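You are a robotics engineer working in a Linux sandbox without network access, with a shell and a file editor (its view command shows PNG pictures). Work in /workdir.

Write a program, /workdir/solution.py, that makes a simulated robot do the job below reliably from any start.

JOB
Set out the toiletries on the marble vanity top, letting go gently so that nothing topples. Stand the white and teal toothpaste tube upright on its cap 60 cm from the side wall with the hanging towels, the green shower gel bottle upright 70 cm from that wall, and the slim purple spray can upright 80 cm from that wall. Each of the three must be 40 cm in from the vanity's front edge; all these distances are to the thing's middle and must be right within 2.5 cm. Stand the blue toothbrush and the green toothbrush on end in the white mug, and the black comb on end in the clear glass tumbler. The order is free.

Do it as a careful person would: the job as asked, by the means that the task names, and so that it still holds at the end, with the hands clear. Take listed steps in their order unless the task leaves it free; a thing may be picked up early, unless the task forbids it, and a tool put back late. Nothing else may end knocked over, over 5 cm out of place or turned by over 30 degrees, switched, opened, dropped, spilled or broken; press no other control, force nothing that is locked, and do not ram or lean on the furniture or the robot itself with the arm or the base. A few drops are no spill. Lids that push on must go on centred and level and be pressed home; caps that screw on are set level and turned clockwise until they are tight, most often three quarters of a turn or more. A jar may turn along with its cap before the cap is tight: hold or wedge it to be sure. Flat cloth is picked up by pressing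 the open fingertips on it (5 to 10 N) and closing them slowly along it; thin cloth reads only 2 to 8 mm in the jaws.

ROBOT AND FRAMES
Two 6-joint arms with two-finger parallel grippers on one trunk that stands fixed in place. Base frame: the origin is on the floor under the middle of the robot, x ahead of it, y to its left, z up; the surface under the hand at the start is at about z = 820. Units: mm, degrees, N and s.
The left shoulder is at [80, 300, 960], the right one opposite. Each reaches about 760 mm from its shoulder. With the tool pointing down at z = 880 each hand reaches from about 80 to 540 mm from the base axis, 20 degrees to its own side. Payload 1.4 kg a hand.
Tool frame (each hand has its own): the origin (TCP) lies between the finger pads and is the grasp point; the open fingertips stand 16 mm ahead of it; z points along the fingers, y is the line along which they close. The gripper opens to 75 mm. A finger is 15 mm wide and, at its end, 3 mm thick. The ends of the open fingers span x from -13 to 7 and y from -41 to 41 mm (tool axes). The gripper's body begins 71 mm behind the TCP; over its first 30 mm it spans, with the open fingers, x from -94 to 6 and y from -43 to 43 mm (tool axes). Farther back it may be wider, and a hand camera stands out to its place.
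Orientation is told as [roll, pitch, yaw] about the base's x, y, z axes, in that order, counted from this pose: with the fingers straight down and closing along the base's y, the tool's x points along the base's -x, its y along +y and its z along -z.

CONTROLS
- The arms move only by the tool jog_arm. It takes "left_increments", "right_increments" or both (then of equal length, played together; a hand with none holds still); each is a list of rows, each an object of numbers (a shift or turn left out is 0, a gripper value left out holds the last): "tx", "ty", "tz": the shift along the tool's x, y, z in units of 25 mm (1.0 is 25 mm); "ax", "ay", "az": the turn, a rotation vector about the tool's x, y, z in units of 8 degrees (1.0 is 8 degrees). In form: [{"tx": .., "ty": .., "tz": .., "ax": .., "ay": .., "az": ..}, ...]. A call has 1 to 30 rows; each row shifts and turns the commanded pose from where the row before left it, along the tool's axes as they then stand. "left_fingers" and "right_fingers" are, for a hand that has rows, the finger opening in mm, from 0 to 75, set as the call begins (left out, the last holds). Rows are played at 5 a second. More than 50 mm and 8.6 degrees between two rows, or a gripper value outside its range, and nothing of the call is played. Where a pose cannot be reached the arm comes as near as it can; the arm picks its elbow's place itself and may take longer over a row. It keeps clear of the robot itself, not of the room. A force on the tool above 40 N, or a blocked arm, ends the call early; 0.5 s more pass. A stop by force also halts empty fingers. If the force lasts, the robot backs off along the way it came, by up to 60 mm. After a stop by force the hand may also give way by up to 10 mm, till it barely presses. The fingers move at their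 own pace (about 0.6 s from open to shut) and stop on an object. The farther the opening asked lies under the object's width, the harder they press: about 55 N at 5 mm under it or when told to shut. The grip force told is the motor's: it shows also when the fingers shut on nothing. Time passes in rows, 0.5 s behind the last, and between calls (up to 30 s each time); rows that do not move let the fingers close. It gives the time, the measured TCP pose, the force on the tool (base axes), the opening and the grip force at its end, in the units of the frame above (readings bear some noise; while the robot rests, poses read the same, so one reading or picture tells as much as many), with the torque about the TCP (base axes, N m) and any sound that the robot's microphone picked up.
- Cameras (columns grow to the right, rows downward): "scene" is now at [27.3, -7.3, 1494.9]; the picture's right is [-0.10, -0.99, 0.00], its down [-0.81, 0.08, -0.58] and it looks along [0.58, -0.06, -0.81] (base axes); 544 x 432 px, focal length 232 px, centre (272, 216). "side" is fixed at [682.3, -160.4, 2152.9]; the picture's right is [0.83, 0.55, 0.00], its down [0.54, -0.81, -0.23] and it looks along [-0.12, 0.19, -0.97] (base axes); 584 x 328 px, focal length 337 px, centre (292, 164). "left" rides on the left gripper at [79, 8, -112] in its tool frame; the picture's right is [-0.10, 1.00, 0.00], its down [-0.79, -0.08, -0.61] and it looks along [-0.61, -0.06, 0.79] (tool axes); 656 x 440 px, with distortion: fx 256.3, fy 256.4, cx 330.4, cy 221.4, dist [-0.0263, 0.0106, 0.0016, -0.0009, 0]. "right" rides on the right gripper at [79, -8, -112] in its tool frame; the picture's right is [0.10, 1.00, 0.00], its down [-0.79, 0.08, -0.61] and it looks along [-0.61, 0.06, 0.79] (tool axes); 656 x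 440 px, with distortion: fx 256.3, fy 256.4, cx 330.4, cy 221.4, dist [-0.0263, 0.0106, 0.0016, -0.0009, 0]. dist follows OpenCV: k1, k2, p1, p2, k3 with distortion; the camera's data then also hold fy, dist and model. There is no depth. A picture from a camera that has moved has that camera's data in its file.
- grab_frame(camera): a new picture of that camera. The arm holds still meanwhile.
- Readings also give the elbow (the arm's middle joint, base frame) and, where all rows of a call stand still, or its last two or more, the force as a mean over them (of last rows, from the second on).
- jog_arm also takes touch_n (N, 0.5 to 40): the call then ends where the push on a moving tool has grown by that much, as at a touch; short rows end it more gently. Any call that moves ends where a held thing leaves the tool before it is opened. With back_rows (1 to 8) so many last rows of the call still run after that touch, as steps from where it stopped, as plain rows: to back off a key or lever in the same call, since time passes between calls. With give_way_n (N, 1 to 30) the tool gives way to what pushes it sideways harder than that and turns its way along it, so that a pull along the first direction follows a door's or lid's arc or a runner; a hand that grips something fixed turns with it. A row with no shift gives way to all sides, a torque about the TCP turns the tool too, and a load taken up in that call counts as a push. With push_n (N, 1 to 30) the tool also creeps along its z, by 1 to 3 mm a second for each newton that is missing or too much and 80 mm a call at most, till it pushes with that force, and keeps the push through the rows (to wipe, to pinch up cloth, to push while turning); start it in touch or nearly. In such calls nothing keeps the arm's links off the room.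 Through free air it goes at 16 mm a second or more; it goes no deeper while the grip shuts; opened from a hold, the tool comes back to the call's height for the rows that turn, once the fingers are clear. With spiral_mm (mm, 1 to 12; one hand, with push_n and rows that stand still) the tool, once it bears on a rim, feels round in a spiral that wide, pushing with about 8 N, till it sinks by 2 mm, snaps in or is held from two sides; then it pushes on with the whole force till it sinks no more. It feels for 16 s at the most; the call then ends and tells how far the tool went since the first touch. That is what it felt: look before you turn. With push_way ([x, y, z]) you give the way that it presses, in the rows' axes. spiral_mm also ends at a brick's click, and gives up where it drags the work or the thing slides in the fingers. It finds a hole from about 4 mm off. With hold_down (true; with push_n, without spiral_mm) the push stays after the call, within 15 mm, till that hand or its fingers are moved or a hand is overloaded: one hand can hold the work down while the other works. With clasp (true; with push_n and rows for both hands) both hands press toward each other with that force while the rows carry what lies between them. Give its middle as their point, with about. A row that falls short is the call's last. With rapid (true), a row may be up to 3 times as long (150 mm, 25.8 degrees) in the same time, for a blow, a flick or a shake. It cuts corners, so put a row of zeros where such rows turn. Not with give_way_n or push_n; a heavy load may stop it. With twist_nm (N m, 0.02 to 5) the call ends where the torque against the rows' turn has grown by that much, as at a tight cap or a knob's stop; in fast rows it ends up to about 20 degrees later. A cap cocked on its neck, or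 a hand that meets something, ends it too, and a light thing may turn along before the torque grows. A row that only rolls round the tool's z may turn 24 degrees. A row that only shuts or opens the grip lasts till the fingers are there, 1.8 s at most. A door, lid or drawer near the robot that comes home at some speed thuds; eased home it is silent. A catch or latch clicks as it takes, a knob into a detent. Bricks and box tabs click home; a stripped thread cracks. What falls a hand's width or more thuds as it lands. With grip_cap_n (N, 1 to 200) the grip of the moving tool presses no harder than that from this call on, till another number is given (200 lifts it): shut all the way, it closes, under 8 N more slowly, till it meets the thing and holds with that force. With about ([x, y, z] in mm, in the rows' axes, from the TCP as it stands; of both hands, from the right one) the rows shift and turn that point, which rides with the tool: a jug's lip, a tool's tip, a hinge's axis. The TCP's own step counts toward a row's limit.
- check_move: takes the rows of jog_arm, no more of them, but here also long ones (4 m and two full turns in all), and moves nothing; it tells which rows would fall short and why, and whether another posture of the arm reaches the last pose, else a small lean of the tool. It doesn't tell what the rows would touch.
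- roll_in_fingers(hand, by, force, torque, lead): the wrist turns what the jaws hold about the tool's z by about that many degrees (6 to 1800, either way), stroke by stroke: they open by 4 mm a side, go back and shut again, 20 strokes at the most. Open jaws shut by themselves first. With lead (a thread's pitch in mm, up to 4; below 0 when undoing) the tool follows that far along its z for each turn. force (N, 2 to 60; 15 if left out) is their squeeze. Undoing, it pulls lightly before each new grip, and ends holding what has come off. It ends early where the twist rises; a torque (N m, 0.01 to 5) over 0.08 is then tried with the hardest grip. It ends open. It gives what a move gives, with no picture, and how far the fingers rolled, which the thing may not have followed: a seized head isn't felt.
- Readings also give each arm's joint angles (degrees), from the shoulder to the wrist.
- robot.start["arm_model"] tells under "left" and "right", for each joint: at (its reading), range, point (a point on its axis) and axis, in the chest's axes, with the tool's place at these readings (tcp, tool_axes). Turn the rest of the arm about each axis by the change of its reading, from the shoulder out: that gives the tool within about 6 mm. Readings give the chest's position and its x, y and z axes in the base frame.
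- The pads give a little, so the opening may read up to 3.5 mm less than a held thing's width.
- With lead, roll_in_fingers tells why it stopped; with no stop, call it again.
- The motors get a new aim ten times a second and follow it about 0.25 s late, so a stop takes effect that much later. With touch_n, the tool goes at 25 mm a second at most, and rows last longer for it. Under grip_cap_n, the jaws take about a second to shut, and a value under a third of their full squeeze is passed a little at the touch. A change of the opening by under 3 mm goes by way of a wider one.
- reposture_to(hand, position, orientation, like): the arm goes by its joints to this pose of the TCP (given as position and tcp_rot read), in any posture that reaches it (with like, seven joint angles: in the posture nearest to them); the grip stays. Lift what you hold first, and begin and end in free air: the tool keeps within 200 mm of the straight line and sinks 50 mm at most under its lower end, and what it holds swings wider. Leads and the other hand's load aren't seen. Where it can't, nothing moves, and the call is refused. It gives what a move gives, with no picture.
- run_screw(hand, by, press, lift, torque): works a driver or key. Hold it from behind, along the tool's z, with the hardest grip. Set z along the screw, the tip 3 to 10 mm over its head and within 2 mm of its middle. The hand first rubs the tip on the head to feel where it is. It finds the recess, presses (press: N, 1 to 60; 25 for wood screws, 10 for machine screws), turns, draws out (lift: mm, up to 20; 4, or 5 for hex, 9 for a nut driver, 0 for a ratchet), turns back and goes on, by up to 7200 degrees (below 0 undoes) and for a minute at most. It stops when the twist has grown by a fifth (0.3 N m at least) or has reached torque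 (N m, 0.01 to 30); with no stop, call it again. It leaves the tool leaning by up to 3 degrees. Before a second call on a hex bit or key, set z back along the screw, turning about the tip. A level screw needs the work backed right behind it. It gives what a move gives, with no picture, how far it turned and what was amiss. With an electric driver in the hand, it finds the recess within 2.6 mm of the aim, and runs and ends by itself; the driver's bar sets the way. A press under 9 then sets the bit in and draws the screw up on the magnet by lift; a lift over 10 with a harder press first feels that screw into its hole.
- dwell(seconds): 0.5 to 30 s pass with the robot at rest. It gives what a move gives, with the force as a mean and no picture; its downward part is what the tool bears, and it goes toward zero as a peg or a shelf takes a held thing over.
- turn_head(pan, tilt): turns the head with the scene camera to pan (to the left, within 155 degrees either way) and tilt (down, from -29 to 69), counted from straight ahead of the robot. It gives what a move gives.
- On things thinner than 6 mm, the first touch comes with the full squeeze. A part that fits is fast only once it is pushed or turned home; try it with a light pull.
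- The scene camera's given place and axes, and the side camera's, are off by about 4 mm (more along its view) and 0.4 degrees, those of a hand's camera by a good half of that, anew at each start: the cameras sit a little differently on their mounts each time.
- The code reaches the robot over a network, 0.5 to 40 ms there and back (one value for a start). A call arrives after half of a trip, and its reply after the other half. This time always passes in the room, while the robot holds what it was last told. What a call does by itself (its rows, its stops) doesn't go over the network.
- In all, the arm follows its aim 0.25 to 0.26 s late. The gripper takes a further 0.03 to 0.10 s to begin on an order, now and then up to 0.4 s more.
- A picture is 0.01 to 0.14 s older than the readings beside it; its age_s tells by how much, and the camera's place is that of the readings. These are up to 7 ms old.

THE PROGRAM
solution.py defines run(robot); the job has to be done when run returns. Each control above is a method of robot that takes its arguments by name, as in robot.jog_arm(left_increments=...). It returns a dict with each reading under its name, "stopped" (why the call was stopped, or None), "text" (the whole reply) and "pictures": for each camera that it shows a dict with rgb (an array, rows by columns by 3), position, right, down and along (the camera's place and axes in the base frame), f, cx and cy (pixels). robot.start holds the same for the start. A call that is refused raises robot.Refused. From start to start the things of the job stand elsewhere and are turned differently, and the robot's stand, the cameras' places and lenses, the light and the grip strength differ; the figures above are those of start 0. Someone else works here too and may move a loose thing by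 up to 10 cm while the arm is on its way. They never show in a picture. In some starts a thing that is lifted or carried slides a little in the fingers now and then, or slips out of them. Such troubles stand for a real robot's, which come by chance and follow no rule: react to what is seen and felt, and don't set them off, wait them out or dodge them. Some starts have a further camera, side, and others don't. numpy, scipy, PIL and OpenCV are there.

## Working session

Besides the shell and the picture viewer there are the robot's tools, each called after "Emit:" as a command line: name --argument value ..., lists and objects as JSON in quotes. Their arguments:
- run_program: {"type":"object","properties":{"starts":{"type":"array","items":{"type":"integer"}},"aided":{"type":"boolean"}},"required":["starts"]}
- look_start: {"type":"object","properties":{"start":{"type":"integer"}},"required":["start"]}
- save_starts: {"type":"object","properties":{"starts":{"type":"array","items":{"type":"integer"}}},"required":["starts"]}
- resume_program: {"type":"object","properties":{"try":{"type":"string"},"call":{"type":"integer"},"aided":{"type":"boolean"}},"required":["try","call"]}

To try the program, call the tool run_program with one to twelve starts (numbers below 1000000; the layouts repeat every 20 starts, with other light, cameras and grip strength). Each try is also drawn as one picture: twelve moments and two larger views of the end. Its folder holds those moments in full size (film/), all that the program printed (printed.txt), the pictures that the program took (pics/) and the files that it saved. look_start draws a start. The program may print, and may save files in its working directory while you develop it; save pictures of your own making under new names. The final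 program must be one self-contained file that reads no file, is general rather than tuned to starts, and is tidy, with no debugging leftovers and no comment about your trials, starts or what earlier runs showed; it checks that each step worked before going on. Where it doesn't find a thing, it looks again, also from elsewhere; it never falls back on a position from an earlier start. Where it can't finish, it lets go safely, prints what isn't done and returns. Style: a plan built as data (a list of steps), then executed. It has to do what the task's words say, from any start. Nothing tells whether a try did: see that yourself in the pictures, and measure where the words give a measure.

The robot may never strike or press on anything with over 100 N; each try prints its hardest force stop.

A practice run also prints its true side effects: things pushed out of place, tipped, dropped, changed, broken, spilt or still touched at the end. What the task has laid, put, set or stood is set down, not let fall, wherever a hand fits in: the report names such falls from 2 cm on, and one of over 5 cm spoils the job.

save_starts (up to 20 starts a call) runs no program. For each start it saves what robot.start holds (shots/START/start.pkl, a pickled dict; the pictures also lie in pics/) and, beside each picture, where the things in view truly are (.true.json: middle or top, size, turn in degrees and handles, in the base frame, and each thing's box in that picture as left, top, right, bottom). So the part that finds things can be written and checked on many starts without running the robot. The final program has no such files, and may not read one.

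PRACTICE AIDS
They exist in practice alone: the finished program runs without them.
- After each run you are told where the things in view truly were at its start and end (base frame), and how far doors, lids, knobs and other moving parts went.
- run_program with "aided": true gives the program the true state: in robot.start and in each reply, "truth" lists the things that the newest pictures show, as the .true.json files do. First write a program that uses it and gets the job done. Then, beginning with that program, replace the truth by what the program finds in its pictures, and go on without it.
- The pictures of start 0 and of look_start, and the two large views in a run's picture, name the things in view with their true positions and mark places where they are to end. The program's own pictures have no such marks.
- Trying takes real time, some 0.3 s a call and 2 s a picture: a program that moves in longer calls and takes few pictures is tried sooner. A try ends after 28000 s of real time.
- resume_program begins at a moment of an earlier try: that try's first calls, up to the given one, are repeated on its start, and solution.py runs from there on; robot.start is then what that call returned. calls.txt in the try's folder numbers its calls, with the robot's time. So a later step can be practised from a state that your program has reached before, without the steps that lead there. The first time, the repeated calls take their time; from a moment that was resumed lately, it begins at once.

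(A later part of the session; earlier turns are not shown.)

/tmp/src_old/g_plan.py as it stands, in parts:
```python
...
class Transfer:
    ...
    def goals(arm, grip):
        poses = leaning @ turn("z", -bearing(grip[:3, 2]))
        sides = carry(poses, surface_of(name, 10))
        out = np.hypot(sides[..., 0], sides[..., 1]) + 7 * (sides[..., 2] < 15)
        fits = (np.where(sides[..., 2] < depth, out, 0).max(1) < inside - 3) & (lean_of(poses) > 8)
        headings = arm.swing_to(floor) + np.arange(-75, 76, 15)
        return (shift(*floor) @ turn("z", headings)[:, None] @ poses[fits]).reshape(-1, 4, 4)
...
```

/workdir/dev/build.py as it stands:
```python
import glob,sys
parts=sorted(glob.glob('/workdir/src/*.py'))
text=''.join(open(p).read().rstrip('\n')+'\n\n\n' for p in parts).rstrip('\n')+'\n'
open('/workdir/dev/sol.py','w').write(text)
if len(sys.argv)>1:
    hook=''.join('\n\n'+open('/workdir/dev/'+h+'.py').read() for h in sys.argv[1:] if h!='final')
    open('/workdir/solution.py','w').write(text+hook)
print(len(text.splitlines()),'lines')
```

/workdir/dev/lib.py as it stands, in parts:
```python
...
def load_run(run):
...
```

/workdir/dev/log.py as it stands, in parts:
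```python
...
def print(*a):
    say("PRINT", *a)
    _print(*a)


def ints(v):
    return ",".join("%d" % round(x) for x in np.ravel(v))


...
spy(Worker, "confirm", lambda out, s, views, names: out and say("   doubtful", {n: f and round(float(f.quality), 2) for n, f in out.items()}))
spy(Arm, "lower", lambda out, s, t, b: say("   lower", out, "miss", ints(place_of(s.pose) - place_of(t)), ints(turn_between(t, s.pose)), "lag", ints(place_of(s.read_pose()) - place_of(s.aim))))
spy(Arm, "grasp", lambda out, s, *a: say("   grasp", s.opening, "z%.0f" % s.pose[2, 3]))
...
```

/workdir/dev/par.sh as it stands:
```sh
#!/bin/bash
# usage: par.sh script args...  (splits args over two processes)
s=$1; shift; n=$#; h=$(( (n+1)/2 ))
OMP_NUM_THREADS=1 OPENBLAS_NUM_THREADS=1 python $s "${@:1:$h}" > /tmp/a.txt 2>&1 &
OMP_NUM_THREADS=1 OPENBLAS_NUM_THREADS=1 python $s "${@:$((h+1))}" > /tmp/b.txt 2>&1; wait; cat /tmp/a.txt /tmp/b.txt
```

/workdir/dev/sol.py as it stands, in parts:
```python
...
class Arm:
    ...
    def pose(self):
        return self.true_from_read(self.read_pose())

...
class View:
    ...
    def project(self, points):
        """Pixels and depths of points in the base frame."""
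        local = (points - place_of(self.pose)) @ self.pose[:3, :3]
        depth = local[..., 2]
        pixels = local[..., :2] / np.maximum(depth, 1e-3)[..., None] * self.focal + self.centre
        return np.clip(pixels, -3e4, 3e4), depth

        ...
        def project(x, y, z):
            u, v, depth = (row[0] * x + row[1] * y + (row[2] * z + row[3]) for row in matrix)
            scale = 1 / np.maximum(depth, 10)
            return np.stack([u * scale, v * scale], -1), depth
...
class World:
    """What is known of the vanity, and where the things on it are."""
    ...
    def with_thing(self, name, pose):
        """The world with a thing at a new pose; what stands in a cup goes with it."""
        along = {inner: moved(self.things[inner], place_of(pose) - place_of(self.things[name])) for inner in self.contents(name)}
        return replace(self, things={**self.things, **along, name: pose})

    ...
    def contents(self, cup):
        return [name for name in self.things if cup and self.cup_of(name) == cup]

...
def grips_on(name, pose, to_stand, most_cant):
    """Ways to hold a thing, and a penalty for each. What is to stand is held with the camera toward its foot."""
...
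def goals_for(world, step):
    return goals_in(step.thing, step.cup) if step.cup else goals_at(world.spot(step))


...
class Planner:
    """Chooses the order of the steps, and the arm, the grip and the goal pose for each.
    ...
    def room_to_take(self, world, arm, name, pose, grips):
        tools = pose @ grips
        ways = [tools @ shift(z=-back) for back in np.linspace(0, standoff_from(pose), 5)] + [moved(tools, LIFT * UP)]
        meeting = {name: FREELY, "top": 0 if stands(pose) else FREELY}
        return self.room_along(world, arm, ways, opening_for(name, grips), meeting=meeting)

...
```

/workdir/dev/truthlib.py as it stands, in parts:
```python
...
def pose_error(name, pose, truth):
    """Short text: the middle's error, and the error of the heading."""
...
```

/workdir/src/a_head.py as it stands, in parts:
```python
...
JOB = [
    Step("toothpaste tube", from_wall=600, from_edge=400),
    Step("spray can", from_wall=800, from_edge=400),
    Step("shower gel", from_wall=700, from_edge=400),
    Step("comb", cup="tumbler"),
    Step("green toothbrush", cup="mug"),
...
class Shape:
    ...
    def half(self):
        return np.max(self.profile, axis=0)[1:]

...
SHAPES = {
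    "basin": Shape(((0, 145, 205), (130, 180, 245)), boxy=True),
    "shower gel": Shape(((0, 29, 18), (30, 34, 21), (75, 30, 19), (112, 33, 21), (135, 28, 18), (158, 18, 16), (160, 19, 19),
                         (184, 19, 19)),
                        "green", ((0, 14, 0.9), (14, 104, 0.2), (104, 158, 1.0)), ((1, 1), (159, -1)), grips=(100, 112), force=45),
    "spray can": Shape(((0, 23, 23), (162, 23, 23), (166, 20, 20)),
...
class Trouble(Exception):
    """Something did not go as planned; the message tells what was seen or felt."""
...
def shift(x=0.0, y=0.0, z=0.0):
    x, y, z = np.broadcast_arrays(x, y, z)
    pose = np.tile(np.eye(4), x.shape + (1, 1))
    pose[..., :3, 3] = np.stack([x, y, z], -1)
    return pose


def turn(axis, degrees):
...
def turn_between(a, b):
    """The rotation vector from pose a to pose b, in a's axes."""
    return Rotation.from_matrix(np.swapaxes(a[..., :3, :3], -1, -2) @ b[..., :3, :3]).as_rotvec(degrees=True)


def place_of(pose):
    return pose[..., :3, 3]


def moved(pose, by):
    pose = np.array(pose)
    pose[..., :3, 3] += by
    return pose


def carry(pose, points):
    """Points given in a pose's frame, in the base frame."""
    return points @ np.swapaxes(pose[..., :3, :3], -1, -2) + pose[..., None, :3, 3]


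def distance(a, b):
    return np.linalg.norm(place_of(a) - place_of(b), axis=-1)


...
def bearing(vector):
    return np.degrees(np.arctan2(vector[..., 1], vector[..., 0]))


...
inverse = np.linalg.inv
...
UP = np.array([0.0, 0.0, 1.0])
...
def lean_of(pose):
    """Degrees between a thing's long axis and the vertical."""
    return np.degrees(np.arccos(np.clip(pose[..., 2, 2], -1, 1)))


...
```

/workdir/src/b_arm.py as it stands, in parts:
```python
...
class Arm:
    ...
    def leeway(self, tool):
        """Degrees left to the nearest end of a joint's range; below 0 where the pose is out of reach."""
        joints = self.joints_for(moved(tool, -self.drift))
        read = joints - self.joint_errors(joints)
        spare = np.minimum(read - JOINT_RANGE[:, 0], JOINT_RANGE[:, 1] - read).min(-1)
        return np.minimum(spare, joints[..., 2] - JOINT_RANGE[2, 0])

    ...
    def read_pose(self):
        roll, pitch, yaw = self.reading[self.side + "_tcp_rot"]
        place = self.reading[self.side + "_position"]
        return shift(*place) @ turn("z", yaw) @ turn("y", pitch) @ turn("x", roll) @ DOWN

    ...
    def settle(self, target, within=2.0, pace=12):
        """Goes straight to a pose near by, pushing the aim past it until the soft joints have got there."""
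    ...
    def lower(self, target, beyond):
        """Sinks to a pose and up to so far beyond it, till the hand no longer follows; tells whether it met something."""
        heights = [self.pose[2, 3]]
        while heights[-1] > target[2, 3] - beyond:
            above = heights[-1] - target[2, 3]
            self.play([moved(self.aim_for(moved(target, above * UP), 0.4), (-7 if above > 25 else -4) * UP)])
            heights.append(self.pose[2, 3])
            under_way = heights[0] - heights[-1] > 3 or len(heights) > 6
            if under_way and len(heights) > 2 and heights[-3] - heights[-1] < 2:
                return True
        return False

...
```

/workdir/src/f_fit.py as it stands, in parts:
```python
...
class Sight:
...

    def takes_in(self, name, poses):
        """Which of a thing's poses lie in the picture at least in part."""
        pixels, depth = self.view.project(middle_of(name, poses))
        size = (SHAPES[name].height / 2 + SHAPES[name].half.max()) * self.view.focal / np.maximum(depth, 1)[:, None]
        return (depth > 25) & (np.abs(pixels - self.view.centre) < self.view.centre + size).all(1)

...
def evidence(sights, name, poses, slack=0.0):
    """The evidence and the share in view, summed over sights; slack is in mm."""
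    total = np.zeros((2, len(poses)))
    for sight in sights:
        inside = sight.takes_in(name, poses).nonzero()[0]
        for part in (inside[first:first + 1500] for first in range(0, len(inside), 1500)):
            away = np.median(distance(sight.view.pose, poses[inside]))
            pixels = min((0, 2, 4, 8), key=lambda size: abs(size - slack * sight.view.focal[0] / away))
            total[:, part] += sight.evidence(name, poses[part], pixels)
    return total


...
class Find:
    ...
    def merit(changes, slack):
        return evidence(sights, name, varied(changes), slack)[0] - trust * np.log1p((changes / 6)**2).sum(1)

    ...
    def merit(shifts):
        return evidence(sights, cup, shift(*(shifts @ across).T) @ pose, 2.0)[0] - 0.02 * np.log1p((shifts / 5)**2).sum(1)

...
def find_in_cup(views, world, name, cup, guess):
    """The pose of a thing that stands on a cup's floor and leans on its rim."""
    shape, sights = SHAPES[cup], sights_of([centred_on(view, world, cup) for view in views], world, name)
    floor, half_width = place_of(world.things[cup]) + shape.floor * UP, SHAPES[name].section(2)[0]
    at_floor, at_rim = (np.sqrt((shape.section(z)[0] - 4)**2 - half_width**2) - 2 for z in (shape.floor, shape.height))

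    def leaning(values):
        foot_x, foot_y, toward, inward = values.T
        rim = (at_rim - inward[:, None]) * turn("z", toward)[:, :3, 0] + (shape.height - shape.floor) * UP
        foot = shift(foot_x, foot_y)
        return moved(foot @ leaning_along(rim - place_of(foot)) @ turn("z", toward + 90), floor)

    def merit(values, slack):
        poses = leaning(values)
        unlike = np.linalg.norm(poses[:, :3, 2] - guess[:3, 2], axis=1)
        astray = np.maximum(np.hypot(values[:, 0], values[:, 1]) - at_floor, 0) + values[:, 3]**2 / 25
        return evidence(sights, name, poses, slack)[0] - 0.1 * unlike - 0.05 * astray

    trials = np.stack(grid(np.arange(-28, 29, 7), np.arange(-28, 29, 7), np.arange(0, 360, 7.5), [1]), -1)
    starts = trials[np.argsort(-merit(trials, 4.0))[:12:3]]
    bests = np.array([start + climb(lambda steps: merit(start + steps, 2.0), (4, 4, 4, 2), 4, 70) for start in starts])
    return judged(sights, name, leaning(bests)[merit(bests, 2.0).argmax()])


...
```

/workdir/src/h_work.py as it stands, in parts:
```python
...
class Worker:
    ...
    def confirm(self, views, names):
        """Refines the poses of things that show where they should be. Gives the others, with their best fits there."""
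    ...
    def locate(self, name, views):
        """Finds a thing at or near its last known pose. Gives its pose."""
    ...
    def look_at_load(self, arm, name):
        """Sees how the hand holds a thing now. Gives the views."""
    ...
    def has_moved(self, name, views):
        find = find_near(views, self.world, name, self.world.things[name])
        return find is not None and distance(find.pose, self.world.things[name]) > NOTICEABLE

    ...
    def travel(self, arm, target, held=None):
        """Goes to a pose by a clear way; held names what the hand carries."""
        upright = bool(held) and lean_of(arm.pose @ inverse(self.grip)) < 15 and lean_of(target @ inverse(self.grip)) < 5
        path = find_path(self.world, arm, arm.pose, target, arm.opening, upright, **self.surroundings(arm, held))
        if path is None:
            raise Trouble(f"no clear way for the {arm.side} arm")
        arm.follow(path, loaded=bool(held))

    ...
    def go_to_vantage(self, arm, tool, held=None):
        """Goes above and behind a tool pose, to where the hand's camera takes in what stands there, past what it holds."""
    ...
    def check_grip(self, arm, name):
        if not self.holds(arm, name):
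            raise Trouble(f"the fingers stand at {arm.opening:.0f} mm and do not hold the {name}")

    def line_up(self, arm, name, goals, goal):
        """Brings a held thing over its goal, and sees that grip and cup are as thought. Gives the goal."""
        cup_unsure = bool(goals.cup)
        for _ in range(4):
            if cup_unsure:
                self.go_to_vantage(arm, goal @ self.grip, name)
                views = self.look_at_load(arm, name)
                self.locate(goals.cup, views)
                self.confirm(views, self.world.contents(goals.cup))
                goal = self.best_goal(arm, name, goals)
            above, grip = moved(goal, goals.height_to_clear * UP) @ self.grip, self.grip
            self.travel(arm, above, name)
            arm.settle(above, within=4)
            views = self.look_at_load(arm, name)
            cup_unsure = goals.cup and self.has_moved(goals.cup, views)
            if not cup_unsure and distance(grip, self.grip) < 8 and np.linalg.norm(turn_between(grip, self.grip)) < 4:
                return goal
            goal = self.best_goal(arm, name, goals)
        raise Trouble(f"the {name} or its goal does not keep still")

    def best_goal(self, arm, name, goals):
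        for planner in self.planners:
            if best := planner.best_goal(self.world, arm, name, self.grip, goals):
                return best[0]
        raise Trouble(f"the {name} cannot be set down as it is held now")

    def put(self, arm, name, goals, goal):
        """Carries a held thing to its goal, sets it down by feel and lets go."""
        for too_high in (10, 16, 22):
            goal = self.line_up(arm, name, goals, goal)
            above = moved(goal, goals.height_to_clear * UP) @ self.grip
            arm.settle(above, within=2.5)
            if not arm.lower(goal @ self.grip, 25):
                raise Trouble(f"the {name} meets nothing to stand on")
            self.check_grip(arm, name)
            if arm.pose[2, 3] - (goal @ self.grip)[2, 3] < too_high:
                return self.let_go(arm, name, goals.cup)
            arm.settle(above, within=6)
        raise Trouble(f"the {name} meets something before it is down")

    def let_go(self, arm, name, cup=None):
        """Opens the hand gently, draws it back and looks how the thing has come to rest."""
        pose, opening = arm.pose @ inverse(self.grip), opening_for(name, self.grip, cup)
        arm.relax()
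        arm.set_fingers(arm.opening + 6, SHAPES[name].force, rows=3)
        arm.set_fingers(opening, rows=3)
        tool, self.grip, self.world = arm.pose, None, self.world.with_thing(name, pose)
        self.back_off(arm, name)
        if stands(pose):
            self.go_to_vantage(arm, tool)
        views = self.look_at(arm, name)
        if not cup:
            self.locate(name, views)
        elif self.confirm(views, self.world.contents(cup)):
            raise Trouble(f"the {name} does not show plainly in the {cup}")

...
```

View /workdir/pics/a.png

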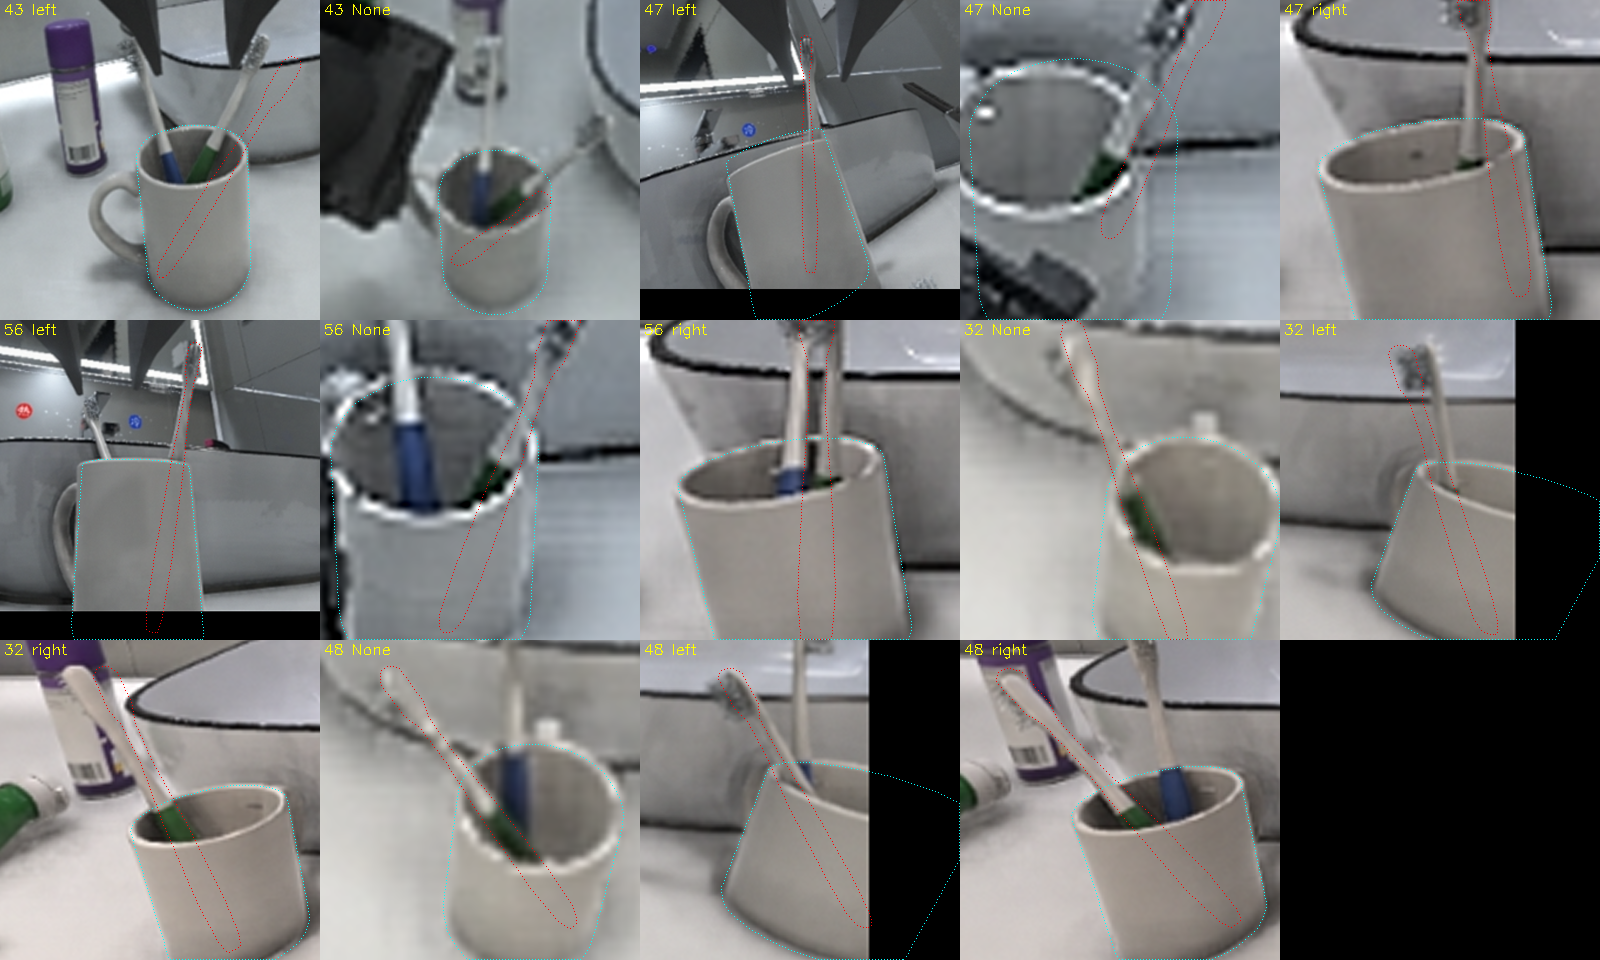

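```bash
cd /workdir; python - <<'E'
p='src/f_fit.py'; s=open(p).read()
s=s.replace('''    starts = trials[np.argsort(-merit(trials, 4.0))[:12:3]]
''','''    trials = trials[np.argsort(-merit(trials, 4.0))]
    starts = trials[np.sort(np.unique(trials[:, 2] // 30, return_index=True)[1])[:5]]
''')
open(p,'w').write(s)
E
cd dev; python build.py; cat > t_cup.py <<'E'
from lib import *
for run in sys.argv[1:]:
    S,arms,d=load_run(run); out=[]; false=[]
    for i,f in enumerate(d['fits']):
        if f['kind'] not in('cup','near','all') : continue
        V=[S[k]['view'] for k in f['views']]; w=World(**f['world']); truth=[t for k in f['views'][::-1] for t in S[k]['truth']]
        if f['kind']=='cup' and f['guess'][2,3]<860 and len(V)<10:
            n=f['name']; r=find_in_cup(V,w,n,f['cup'],f['guess']); out.append('c%d %s v%d %s q%d'%(i,n[:3],len(V),pose_error(n,r.pose,truth).split(' ')[0],100*r.quality))
        if f['kind']=='near' and f['name'] in('mug','tumbler') and f['pose'] is not None and len(V)>1 and distance(S[f['views'][0]]['tools'][0][0],f['pose'])>0:
            cup=f['name']; n='comb' if cup=='tumbler' else 'blue toothbrush'
            if n in w.contents(cup): continue
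            hand=V[0]; 
            if not hand.arm or lean_of(hand.pose@inverse(hand.arm.mount))<125: continue
            w=w.with_thing(cup,f['pose']); g=moved(w.things[cup],8*UP); r=find_in_cup(V,w.with_thing('nail brush',w.things['nail brush']),n,cup,g); false.append('%s%d:%d'%(n[0],i,100*r.quality))
    f=d['fits'][1]; w=World(**f['world']); V=[S[k]['view'] for k in (2,3,4,10,14)]
    if 'mug' in w.things and 'tumbler' in w.things:
        for n,cup in (('green toothbrush','mug'),('blue toothbrush','mug'),('comb','tumbler')):
            false.append('S%s:%d'%(n[0],100*find_in_cup(V,w,n,cup,moved(w.things[cup],8*UP)).quality))
    print(run,' | '.join(out),'\n   FALSE',' '.join(false),flush=True)
E
./par.sh t_cup.py 008_start20 009_start49 009_start55
```

```text
1799 lines
008_start20 c31 com v2 -4,4,0 q65 | c34 com v5 -6,4,1 q68 | c47 gre v3 -16,-6,-3 q37 | c54 gre v2 0,-13,-3 q28 | c56 gre v3 -18,-3,-1 q40 | c57 blu v3 0,-7,-2 q47 | c58 com v5 -5,4,1 q68 | c59 gre v5 6,-4,-2 q39 | c60 blu v5 4,-1,-1 q72 
   FALSE Sg:26 Sb:26 Sc:-7
009_start49 c19 com v2 -4,-3,-1 q66 | c33 gre v2 1,-10,-2 q67 | c37 gre v2 5,-8,-1 q77 | c42 gre v2 -1,-12,-2 q52 | c43 blu v2 -2,-11,-1 q79 | c44 com v5 -8,-5,0 q76 | c45 gre v5 2,-4,-4 q44 | c46 blu v5 4,-6,0 q51 
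   FALSE c16:-5 b22:22 b26:24 b30:23 b36:43
009_start55 c23 com v2 1,2,1 q70 | c29 gre v3 -4,-5,-2 q30 | c31 com v5 0,1,1 q77 | c32 gre v5 -1,-6,-2 q26 | c34 com v5 4,-2,2 q79 | c35 gre v5 1,-4,-2 q26 | c42 gre v2 -3,-3,4 q40 | c45 gre v2 2,-1,1 q51 | c46 blu v2 6,5,-3 q86 | c47 com v5 3,-2,2 q80 | c48 gre v5 0,-5,5 q32 | c49 blu v5 1,0,-3 q61 
   FALSE c20:-4 b26:10 b41:37
```

```bash
cd /workdir; python - <<'E'
p='src/f_fit.py'; s=open(p).read()
s=s.replace('''    def takes_in(self, name, poses):''','''    def ignore(self, line, width):
        """Blanks a band of so many mm round a line whose edges belong to something else."""
        pixels, depth = self.view.project(line)
        if depth.min() > 25:
            thickness = int(width * self.view.focal[0] / depth.mean()) + 2
            cv2.polylines(self.limit, [(16 * pixels).round().astype(np.int32)], False, 0, thickness, shift=4)

    def takes_in(self, name, poses):''')
s=s.replace('''
    def leaning(values):
        foot_x''','''    for sight in sights:
        sight.ignore(place_of(world.things[cup] @ turn("z", np.arange(0, 361, 15)) @ shift(shape.half[0] - 2, 0, shape.height)), 4)
        for other in set(world.contents(cup)) - {name}:
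            sight.ignore(carry(world.things[other], np.outer((0, SHAPES[other].height), UP)), 10)

    def leaning(values):
        foot_x''')
open(p,'w').write(s)
E
cd dev; python build.py; ./par.sh t_cup.py 008_start20 009_start49 009_start55
```

```text
1810 lines
008_start20 c31 com v2 -4,4,-1 q64 | c34 com v5 -4,3,0 q72 | c47 gre v3 -17,-6,-2 q44 | c54 gre v2 -1,-13,-3 q39 | c56 gre v3 7,-18,-2 q43 | c57 blu v3 1,-8,-2 q47 | c58 com v5 -5,5,1 q71 | c59 gre v5 11,-3,-4 q50 | c60 blu v5 3,-1,-2 q66 
   FALSE Sg:31 Sb:31 Sc:-2
009_start49 c19 com v2 -4,-3,-1 q70 | c33 gre v2 4,-11,-5 q66 | c37 gre v2 7,-8,-2 q67 | c42 gre v2 -4,-8,-3 q52 | c43 blu v2 -5,-7,-4 q50 | c44 com v5 -8,-5,1 q80 | c45 gre v5 1,-3,-4 q49 | c46 blu v5 3,-6,-3 q46 
   FALSE c16:0 b22:28 b26:29 b30:28 b36:38
009_start55 c23 com v2 0,2,1 q68 | c29 gre v3 -4,-6,-2 q47 | c31 com v5 0,1,1 q78 | c32 gre v5 -1,-6,-2 q34 | c34 com v5 4,-3,2 q77 | c35 gre v5 -2,-7,-2 q39 | c42 gre v2 -2,-2,4 q51 | c45 gre v2 3,-1,1 q58 | c46 blu v2 5,3,-2 q79 | c47 com v5 3,-2,2 q80 | c48 gre v5 3,-5,1 q35 | c49 blu v5 -1,0,-4 q62 
   FALSE c20:-5 b26:12 b41:36
```

```bash
cd /workdir; python - <<'E'
p='src/b_arm.py'; s=open(p).read()
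s=s.replace('''            under_way = heights[0] - heights[-1] > 3 or len(heights) > 6
            if under_way and len(heights) > 2 and heights[-3] - heights[-1] < 2:
                return True
''','''            patience = 8 if heights[0] - heights[-1] < 3 else 5 if above > -2 else 3    # joints stick for a while
            if len(heights) > patience and heights[-1 - patience] - heights[-1] < 2.2:
                return True
''')
open(p,'w').write(s)
p='src/h_work.py'; s=open(p).read()
def sub(a,b,new):
    global s
    i=s.index(a); j=s.index(b,i) if b else len(s); s=s[:i]+new+s[j:]
sub('    def line_up','    def best_goal','''    def go_over(self, arm, name, goals, goal):
        above = moved(goal, goals.height_to_clear * UP) @ self.grip
        self.travel(arm, above, name)
        arm.settle(above, within=3)
        self.check_grip(arm, name)

    def line_up(self, arm, name, goals, goal):
        """Brings a slim thing over its goal, and sees that grip and cup are as thought. Gives the goal."""
        cup_unsure = bool(goals.cup)
        for _ in range(5):
            if cup_unsure:
                self.go_to_vantage(arm, goal @ self.grip, name)
                views = self.look_at_load(arm, name)
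                self.locate(goals.cup, views)
                self.confirm(views, self.world.contents(goals.cup))
                goal = self.best_goal(arm, name, goals)
            self.go_over(arm, name, goals, goal)
            grip, views = self.grip, self.look_at_load(arm, name)
            cup_unsure = goals.cup and self.has_moved(goals.cup, views)
            if not cup_unsure and distance(grip, self.grip) < 9 and np.linalg.norm(turn_between(grip, self.grip)) < 6:
                return goal
            goal = self.best_goal(arm, name, goals)
        raise Trouble(f"the {name} or its goal does not keep still")

''')
sub('    def put(self','    def let_go','''    def put(self, arm, name, goals, goal):
        """Carries a held thing to its goal, sets it down by feel and lets go. One that has slid is down sooner."""
        for too_high in (12, 22, 35) if goals.cup else (45,):
            if not SHAPES[name].stands:
                goal = self.line_up(arm, name, goals, goal)
            self.go_over(arm, name, goals, goal)
            if not arm.lower(goal @ self.grip, 25):
                raise Trouble(f"the {name} meets nothing to stand on")
            self.check_grip(arm, name)
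            if arm.pose[2, 3] - (goal @ self.grip)[2, 3] < too_high:
                return self.let_go(arm, name, goals.cup)
            arm.settle(moved(goal, goals.height_to_clear * UP) @ self.grip, within=6)
        raise Trouble(f"the {name} meets something before it is down")

''')
s=s.replace('''        above = moved(goal, goals.height_to_clear * UP) @ self.grip
        self.travel(arm, above, name)
        arm.settle(above, within=3)
''','''        above = moved(goal, goals.height_to_clear * UP) @ self.grip
        if distance(arm.pose, above) > 12 or np.linalg.norm(turn_between(arm.pose, above)) > 5:
            self.travel(arm, above, name)
        arm.settle(above, within=2.5)
''')
open(p,'w').write(s)
p='dev/log.py'; s=open(p).read()
s=s.replace('''"lag", ints(place_of(s.read_pose()) - place_of(s.aim))))''','''"lag", ints(place_of(s.read_pose()) - place_of(s.aim)), "F", ints(s.reading[s.side + "_wrist_force"])))''')
open(p,'w').write(s)
E
python dev/build.py truthlib log
cd dev; cat > t_lie.py <<'E'
from lib import *
S,arms,d=load_run('009_start55'); w=World(**d['world']); A=list(arms.values())
print({n:(place_of(p).round(),round(bearing(p[:3,2])),round(lean_of(p))) for n,p in w.things.items()})
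for bold in (0,1):
    P=Planner(A,bold); n='shower gel'; g=goals_for(w,JOB[2])
    for arm in A:
        grips,pen=grips_on(n,w.things[n],True,12); room=P.room_to_take(w,arm,n,w.things[n],grips); print(arm.side,np.round(np.sort(room)[::-1][:8]),np.round(arm.leeway(w.things[n]@grips).max()))
E
python t_lie.py
```

```text
1815 lines
{'basin': (array([ 724., -185.,  820.]), 0, 0), 'shower gel': (array([466., 194., 841.]), -18, 90), 'spray can': (array([709., 152., 820.]), 0, 0), 'toothpaste tube': (array([703., 351., 820.]), 0, 0), 'mug': (array([478., -81., 820.]), 0, 0), 'tumbler': (array([ 424., -225.,  820.]), 0, 0), 'nail brush': (array([577., 548., 820.]), 0, 0), 'comb': (array([ 400., -227.,  832.]), -2, 30), 'green toothbrush': (array([ 474., -109.,  826.]), 78, 34), 'blue toothbrush': (array([485., -80., 826.]), 22, 14)}
left [30. 30. 30. 30. 30. 29. 29. 28.] 48.0
right [-17. -17. -17. -17. -17. -17. -17. -17.] -11.0
left [30. 30. 30. 30. 30. 29. 29. 28.] 48.0
right [-17. -17. -17. -17. -17. -17. -17. -17.] -11.0
```

Emit:
run_program --starts '[42,50,56,57]' --aided true

```text
start 42: the program ran to its end; ended at 931 s after 632 calls; force stops 0; side effects: shower gel tipped; picture: runs/010_start42/film.png
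truly, at the start (base frame, mm): shower gel bottle middle [664.0, 374.0, 908.0], turned 0.0 degrees; vanity top top [880.0, 480.0, 820.0], turned -90.0 degrees; hair spray can middle [642.0, 201.0, 897.0], turned -147.0 degrees; toothpaste tube middle [482.0, 431.0, 902.0], turned 28.0 degrees; toothbrush middle [533.0, 162.0, 828.0], turned -59.0 degrees; mug middle [613.0, 8.0, 867.0], turned 4.0 degrees; toothbrush middle [450.0, 159.0, 828.0], turned -90.0 degrees; comb middle [443.0, -77.0, 822.0], turned 74.0 degrees; tumbler middle [577.0, -228.0, 866.0], turned -43.0 degrees; right vanity drawer middle [516.0, -278.0, 732.0], slid to 0.0 (shut 0.0, open 300.0); left vanity drawer middle [518.0, 710.0, 733.0], slid to 0.0 (shut 0.0, open 220.0); door lever middle [125.0, -619.0, 972.0], turned to -0.0 degrees (shut 0.0, open 35.0); nail brush middle [700.0, 589.0, 837.0], turned -90.0 degrees
truly, at the end (base frame, mm): shower gel bottle middle [822.0, 223.0, 842.0], turned 22.0 degrees; vanity top top [880.0, 480.0, 820.0], turned -90.0 degrees; hair spray can middle [611.0, 177.0, 897.0], turned -155.0 degrees; toothpaste tube middle [801.0, 351.0, 902.0], turned 9.0 degrees; toothbrush middle [609.0, 23.0, 908.0], turned 35.0 degrees; mug middle [613.0, 8.0, 867.0], turned 6.0 degrees; toothbrush middle [610.0, -12.0, 909.0], turned -73.0 degrees; comb middle [601.0, -226.0, 906.0], turned 4.0 degrees; tumbler middle [577.0, -228.0, 866.0], turned -43.0 degrees; door lever middle [125.0, -619.0, 972.0], turned to -0.0 degrees (shut 0.0, open 35.0); lid middle [611.0, 177.0, 964.0], turned -155.0 degrees; right vanity drawer middle [516.0, -278.0, 732.0], slid to 0.0 (shut 0.0, open 300.0); middle vanity drawer middle [517.0, 260.0, 733.0], slid to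 0.0 (shut 0.0, open 300.0); fan switch middle [427.0, -590.0, 1392.0], turned to -5.0 degrees (shut -5.0, open 5.0)
truly, parts that move: right vanity drawer slides from 0 (shut) to 300 (open) mm: 0 at the start, 0 to 0 on the way, 0 at the end; left vanity drawer slides from 0 (shut) to 220 (open) mm: 0 at the start, 0 to 0 on the way, 0 at the end; door lever turns from 0 (shut) to 35 (open) degrees: -0 at the start, -0 to -0 on the way, -0 at the end; full flush button slides from 0 (shut) to 6 (open) mm: -0 at the start, -0 to -0 on the way, -0 at the end; half flush button slides from 0 (shut) to 6 (open) mm: -0 at the start, -0 to -0 on the way, -0 at the end; shower gel bottle flip lid turns from 0 (shut) to 150 (open) degrees: -0 at the start, -0 to -0 on the way, 0 at the end; fan switch turns from -5 (shut) to 5 (open) degrees: -5 at the start, -5 to -5 on the way, -5 at the end; light switch turns from -5 (shut) to 5 (open) degrees: 5 at the start, 5 to 5 on the way, 5 at the end
Not done: spray can, shower gel.

start 50: the program ran to its end; ended at 631 s after 515 calls; force stops 0; side effects: none; picture: runs/010_start50/film.png
truly, at the start (base frame, mm): shower gel bottle middle [555.0, 465.0, 908.0], turned 0.0 degrees; vanity top top [780.0, 480.0, 820.0], turned -90.0 degrees; hair spray can middle [480.0, 228.0, 897.0], turned -150.0 degrees; toothpaste tube middle [501.0, 337.0, 902.0], turned -101.0 degrees; toothbrush middle [420.0, 150.0, 828.0], turned -90.0 degrees; mug middle [485.0, -6.0, 867.0], turned -11.0 degrees; toothbrush middle [350.0, 150.0, 828.0], turned -90.0 degrees; comb middle [324.0, -115.0, 822.0], turned 80.0 degrees; tumbler middle [467.0, -117.0, 866.0], turned -164.0 degrees; right vanity drawer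 middle [416.0, -278.0, 732.0], slid to 0.0 (shut 0.0, open 300.0); left vanity drawer middle [418.0, 710.0, 733.0], slid to 0.0 (shut 0.0, open 220.0); shower gel bottle flip lid middle [555.0, 465.0, 1000.0], turned to -0.0 degrees (shut 0.0, open 150.0); nail brush middle [600.0, 580.0, 837.0], turned -90.0 degrees; middle vanity drawer middle [417.0, 260.0, 733.0], slid to 0.0 (shut 0.0, open 300.0); lid middle [480.0, 228.0, 964.0], turned -150.0 degrees
truly, at the end (base frame, mm): shower gel bottle middle [700.0, 254.0, 908.0], turned 13.0 degrees; vanity top top [780.0, 480.0, 820.0], turned -90.0 degrees; hair spray can middle [705.0, 156.0, 897.0], turned -154.0 degrees; toothpaste tube middle [694.0, 351.0, 902.0], turned -84.0 degrees; toothbrush middle [481.0, -10.0, 909.0], turned 24.0 degrees; mug middle [475.0, -17.0, 867.0], turned -26.0 degrees; toothbrush middle [465.0, 18.0, 908.0], turned 110.0 degrees; comb middle [487.0, -103.0, 906.0], turned 34.0 degrees; tumbler middle [467.0, -117.0, 866.0], turned -164.0 degrees; door lever middle [25.0, -619.0, 972.0], turned to -0.0 degrees (shut 0.0, open 35.0); right vanity drawer middle [416.0, -278.0, 732.0], slid to 0.0 (shut 0.0, open 300.0); middle vanity drawer middle [417.0, 260.0, 733.0], slid to 0.0 (shut 0.0, open 300.0)
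truly, parts that move: right vanity drawer slides from 0 (shut) to 300 (open) mm: 0 at the start, 0 to 0 on the way, 0 at the end; left vanity drawer slides from 0 (shut) to 220 (open) mm: 0 at the start, 0 to 0 on the way, 0 at the end; shower gel bottle flip lid turns from 0 (shut) to 150 (open) degrees: -0 at the start, -0 to -0 on the way, -0 at the end; middle vanity drawer slides from 0 (shut) to 300 (open) mm: 0 at the start, 0 to 0 on the way, 0 at the end; door lever turns from 0 (shut) to 35 (open) degrees: -0 at the start, -0 to -0 on the way, -0 at the end; light switch turns from -5 (shut) to 5 (open) degrees: 5 at the start, 5 to 5 on the way, 5 at the end; fan switch turns from -5 (shut) to 5 (open) degrees: -5 at the start, -5 to -5 on the way, -5 at the end; tap lever turns from 0 (shut) to 24 (open) degrees: -0 at the start, -0 to -0 on the way, -0 at the end
All six things are in their places.

start 56: the program ran to its end; ended at 526 s after 412 calls; force stops 0; side effects: toothpaste tube tipped; picture: runs/010_start56/film.png
truly, at the start (base frame, mm): shower gel bottle middle [672.0, 423.0, 908.0], turned 0.0 degrees; vanity top top [880.0, 480.0, 820.0], turned -90.0 degrees; hair spray can middle [624.0, 246.0, 897.0], turned 48.0 degrees; toothpaste tube middle [601.0, 345.0, 902.0], turned -152.0 degrees; toothbrush middle [520.0, 256.0, 828.0], turned -90.0 degrees; mug middle [617.0, 37.0, 867.0], turned 34.0 degrees; toothbrush middle [450.0, 256.0, 828.0], turned -90.0 degrees; comb middle [419.0, 56.0, 822.0], turned -92.0 degrees; tumbler middle [581.0, -148.0, 866.0], turned -36.0 degrees; right vanity drawer middle [516.0, -278.0, 732.0], slid to 0.0 (shut 0.0, open 300.0); left vanity drawer middle [518.0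, 710.0, 733.0], slid to 0.0 (shut 0.0, open 220.0)
truly, at the end (base frame, mm): shower gel bottle middle [801.0, 259.0, 908.0], turned 12.0 degrees; vanity top top [880.0, 480.0, 820.0], turned -90.0 degrees; hair spray can middle [804.0, 163.0, 897.0], turned 37.0 degrees; toothpaste tube middle [636.0, 244.0, 831.0], turned -159.0 degrees; toothbrush middle [520.0, 256.0, 828.0], turned -90.0 degrees; mug middle [617.0, 37.0, 867.0], turned 34.0 degrees; toothbrush middle [450.0, 256.0, 828.0], turned -90.0 degrees; comb middle [419.0, 56.0, 822.0], turned -92.0 degrees; tumbler middle [581.0, -148.0, 866.0], turned -36.0 degrees; latch bolt middle [210.0, -619.0, 972.0], slid to -0.0 (shut 0.0, open 14.0); middle vanity drawer middle [517.0, 260.0, 733.0], slid to 0.0 (shut 0.0, open 300.0); right vanity drawer middle [516.0, -278.0, 732.0], slid to 0.0 (shut 0.0, open 300.0)
truly, parts that move: right vanity drawer slides from 0 (shut) to 300 (open) mm: 0 at the start, 0 to 0 on the way, 0 at the end; left vanity drawer slides from 0 (shut) to 220 (open) mm: 0 at the start, 0 to 0 on the way, 0 at the end; full flush button slides from 0 (shut) to 6 (open) mm: -0 at the start, -0 to -0 on the way, -0 at the end; half flush button slides from 0 (shut) to 6 (open) mm: -0 at the start, -0 to -0 on the way, -0 at the end; middle vanity drawer slides from 0 (shut) to 300 (open) mm: 0 at the start, 0 to 0 on the way, 0 at the end; door lever turns from 0 (shut) to 35 (open) degrees: -0 at the start, -0 to -0 on the way, -0 at the end; light switch turns from -5 (shut) to 5 (open) degrees: 5 at the start, 5 to 5 on the way, 5 at the end; fan switch turns from -5 (shut) to 5 (open) degrees: -5 at the start, -5 to -5 on the way, -5 at the end
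Not done: toothpaste tube, comb, green toothbrush, blue toothbrush.

start 57: the program ran to its end; ended at 841 s after 639 calls; force stops 0; side effects: none; picture: runs/010_start57/film.png
truly, at the start (base frame, mm): shower gel bottle middle [641.0, 393.0, 908.0], turned 0.0 degrees; vanity top top [780.0, 480.0, 820.0], turned -90.0 degrees; hair spray can middle [509.0, 187.0, 897.0], turned -104.0 degrees; toothpaste tube middle [488.0, 323.0, 902.0], turned 134.0 degrees; toothbrush middle [425.0, 87.0, 828.0], turned 105.0 degrees; mug middle [524.0, -104.0, 868.0], turned 66.0 degrees; toothbrush middle [350.0, 60.0, 828.0], turned -90.0 degrees; comb middle [357.0, -183.0, 822.0], turned -109.0 degrees; tumbler middle [521.0, -337.0, 866.0], turned 141.0 degrees; right vanity drawer middle [416.0, -278.0, 732.0], slid to 0.0 (shut 0.0, open 300.0); middle vanity drawer middle [417.0, 260.0, 733.0], slid to 0.0 (shut 0.0, open 300.0); lid middle [509.0, 187.0, 964.0], turned -104.0 degrees; nail brush middle [600.0, 490.0, 837.0], turned -90.0 degrees; shower gel bottle flip lid middle [641.0, 393.0, 1000.0], turned to -0.0 degrees (shut 0.0, open 150.0)
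truly, at the end (base frame, mm): shower gel bottle middle [701.0, 256.0, 908.0], turned -40.0 degrees; vanity top top [780.0, 480.0, 820.0], turned -90.0 degrees; hair spray can middle [702.0, 154.0, 897.0], turned -101.0 degrees; toothpaste tube middle [700.0, 352.0, 902.0], turned 176.0 degrees; toothbrush middle [507.0, -140.0, 915.0], turned -75.0 degrees; mug middle [524.0, -104.0, 867.0], turned 65.0 degrees; toothbrush middle [518.0, -141.0, 908.0], turned -92.0 degrees; comb middle [498.0, -343.0, 907.0], turned 16.0 degrees; tumbler middle [521.0, -337.0, 866.0], turned 141.0 degrees; middle vanity drawer middle [417.0, 260.0, 733.0], slid to 0.0 (shut 0.0, open 300.0); right vanity drawer middle [416.0, -278.0, 732.0], slid to 0.0 (shut 0.0, open 300.0)
truly, parts that move: right vanity drawer slides from 0 (shut) to 300 (open) mm: 0 at the start, 0 to 0 on the way, 0 at the end; middle vanity drawer slides from 0 (shut) to 300 (open) mm: 0 at the start, 0 to 0 on the way, 0 at the end; shower gel bottle flip lid turns from 0 (shut) to 150 (open) degrees: -0 at the start, -0 to -0 on the way, -0 at the end; fan switch turns from -5 (shut) to 5 (open) degrees: -5 at the start, -5 to -5 on the way, -5 at the end; light switch turns from -5 (shut) to 5 (open) degrees: 5 at the start, 5 to 5 on the way, 5 at the end; left vanity drawer slides from 0 (shut) to 220 (open) mm: 0 at the start, 0 to 0 on the way, 0 at the end; tap lever turns from 0 (shut) to 24 (open) degrees: -0 at the start, -0 to -0 on the way, -0 at the end; tap temperature collar turns from -45 (shut) to 45 (open) degrees: -0 at the start, -0 to -0 on the way, -0 at the end
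Trouble with the shower gel: the left hand stays 45 mm short of its aim.
Trouble with the blue toothbrush: the right arm halted: stopped in row 5 (right hand): the held thing left the tool; the commanded pose is now the measured one.
All six things are in their places.
```

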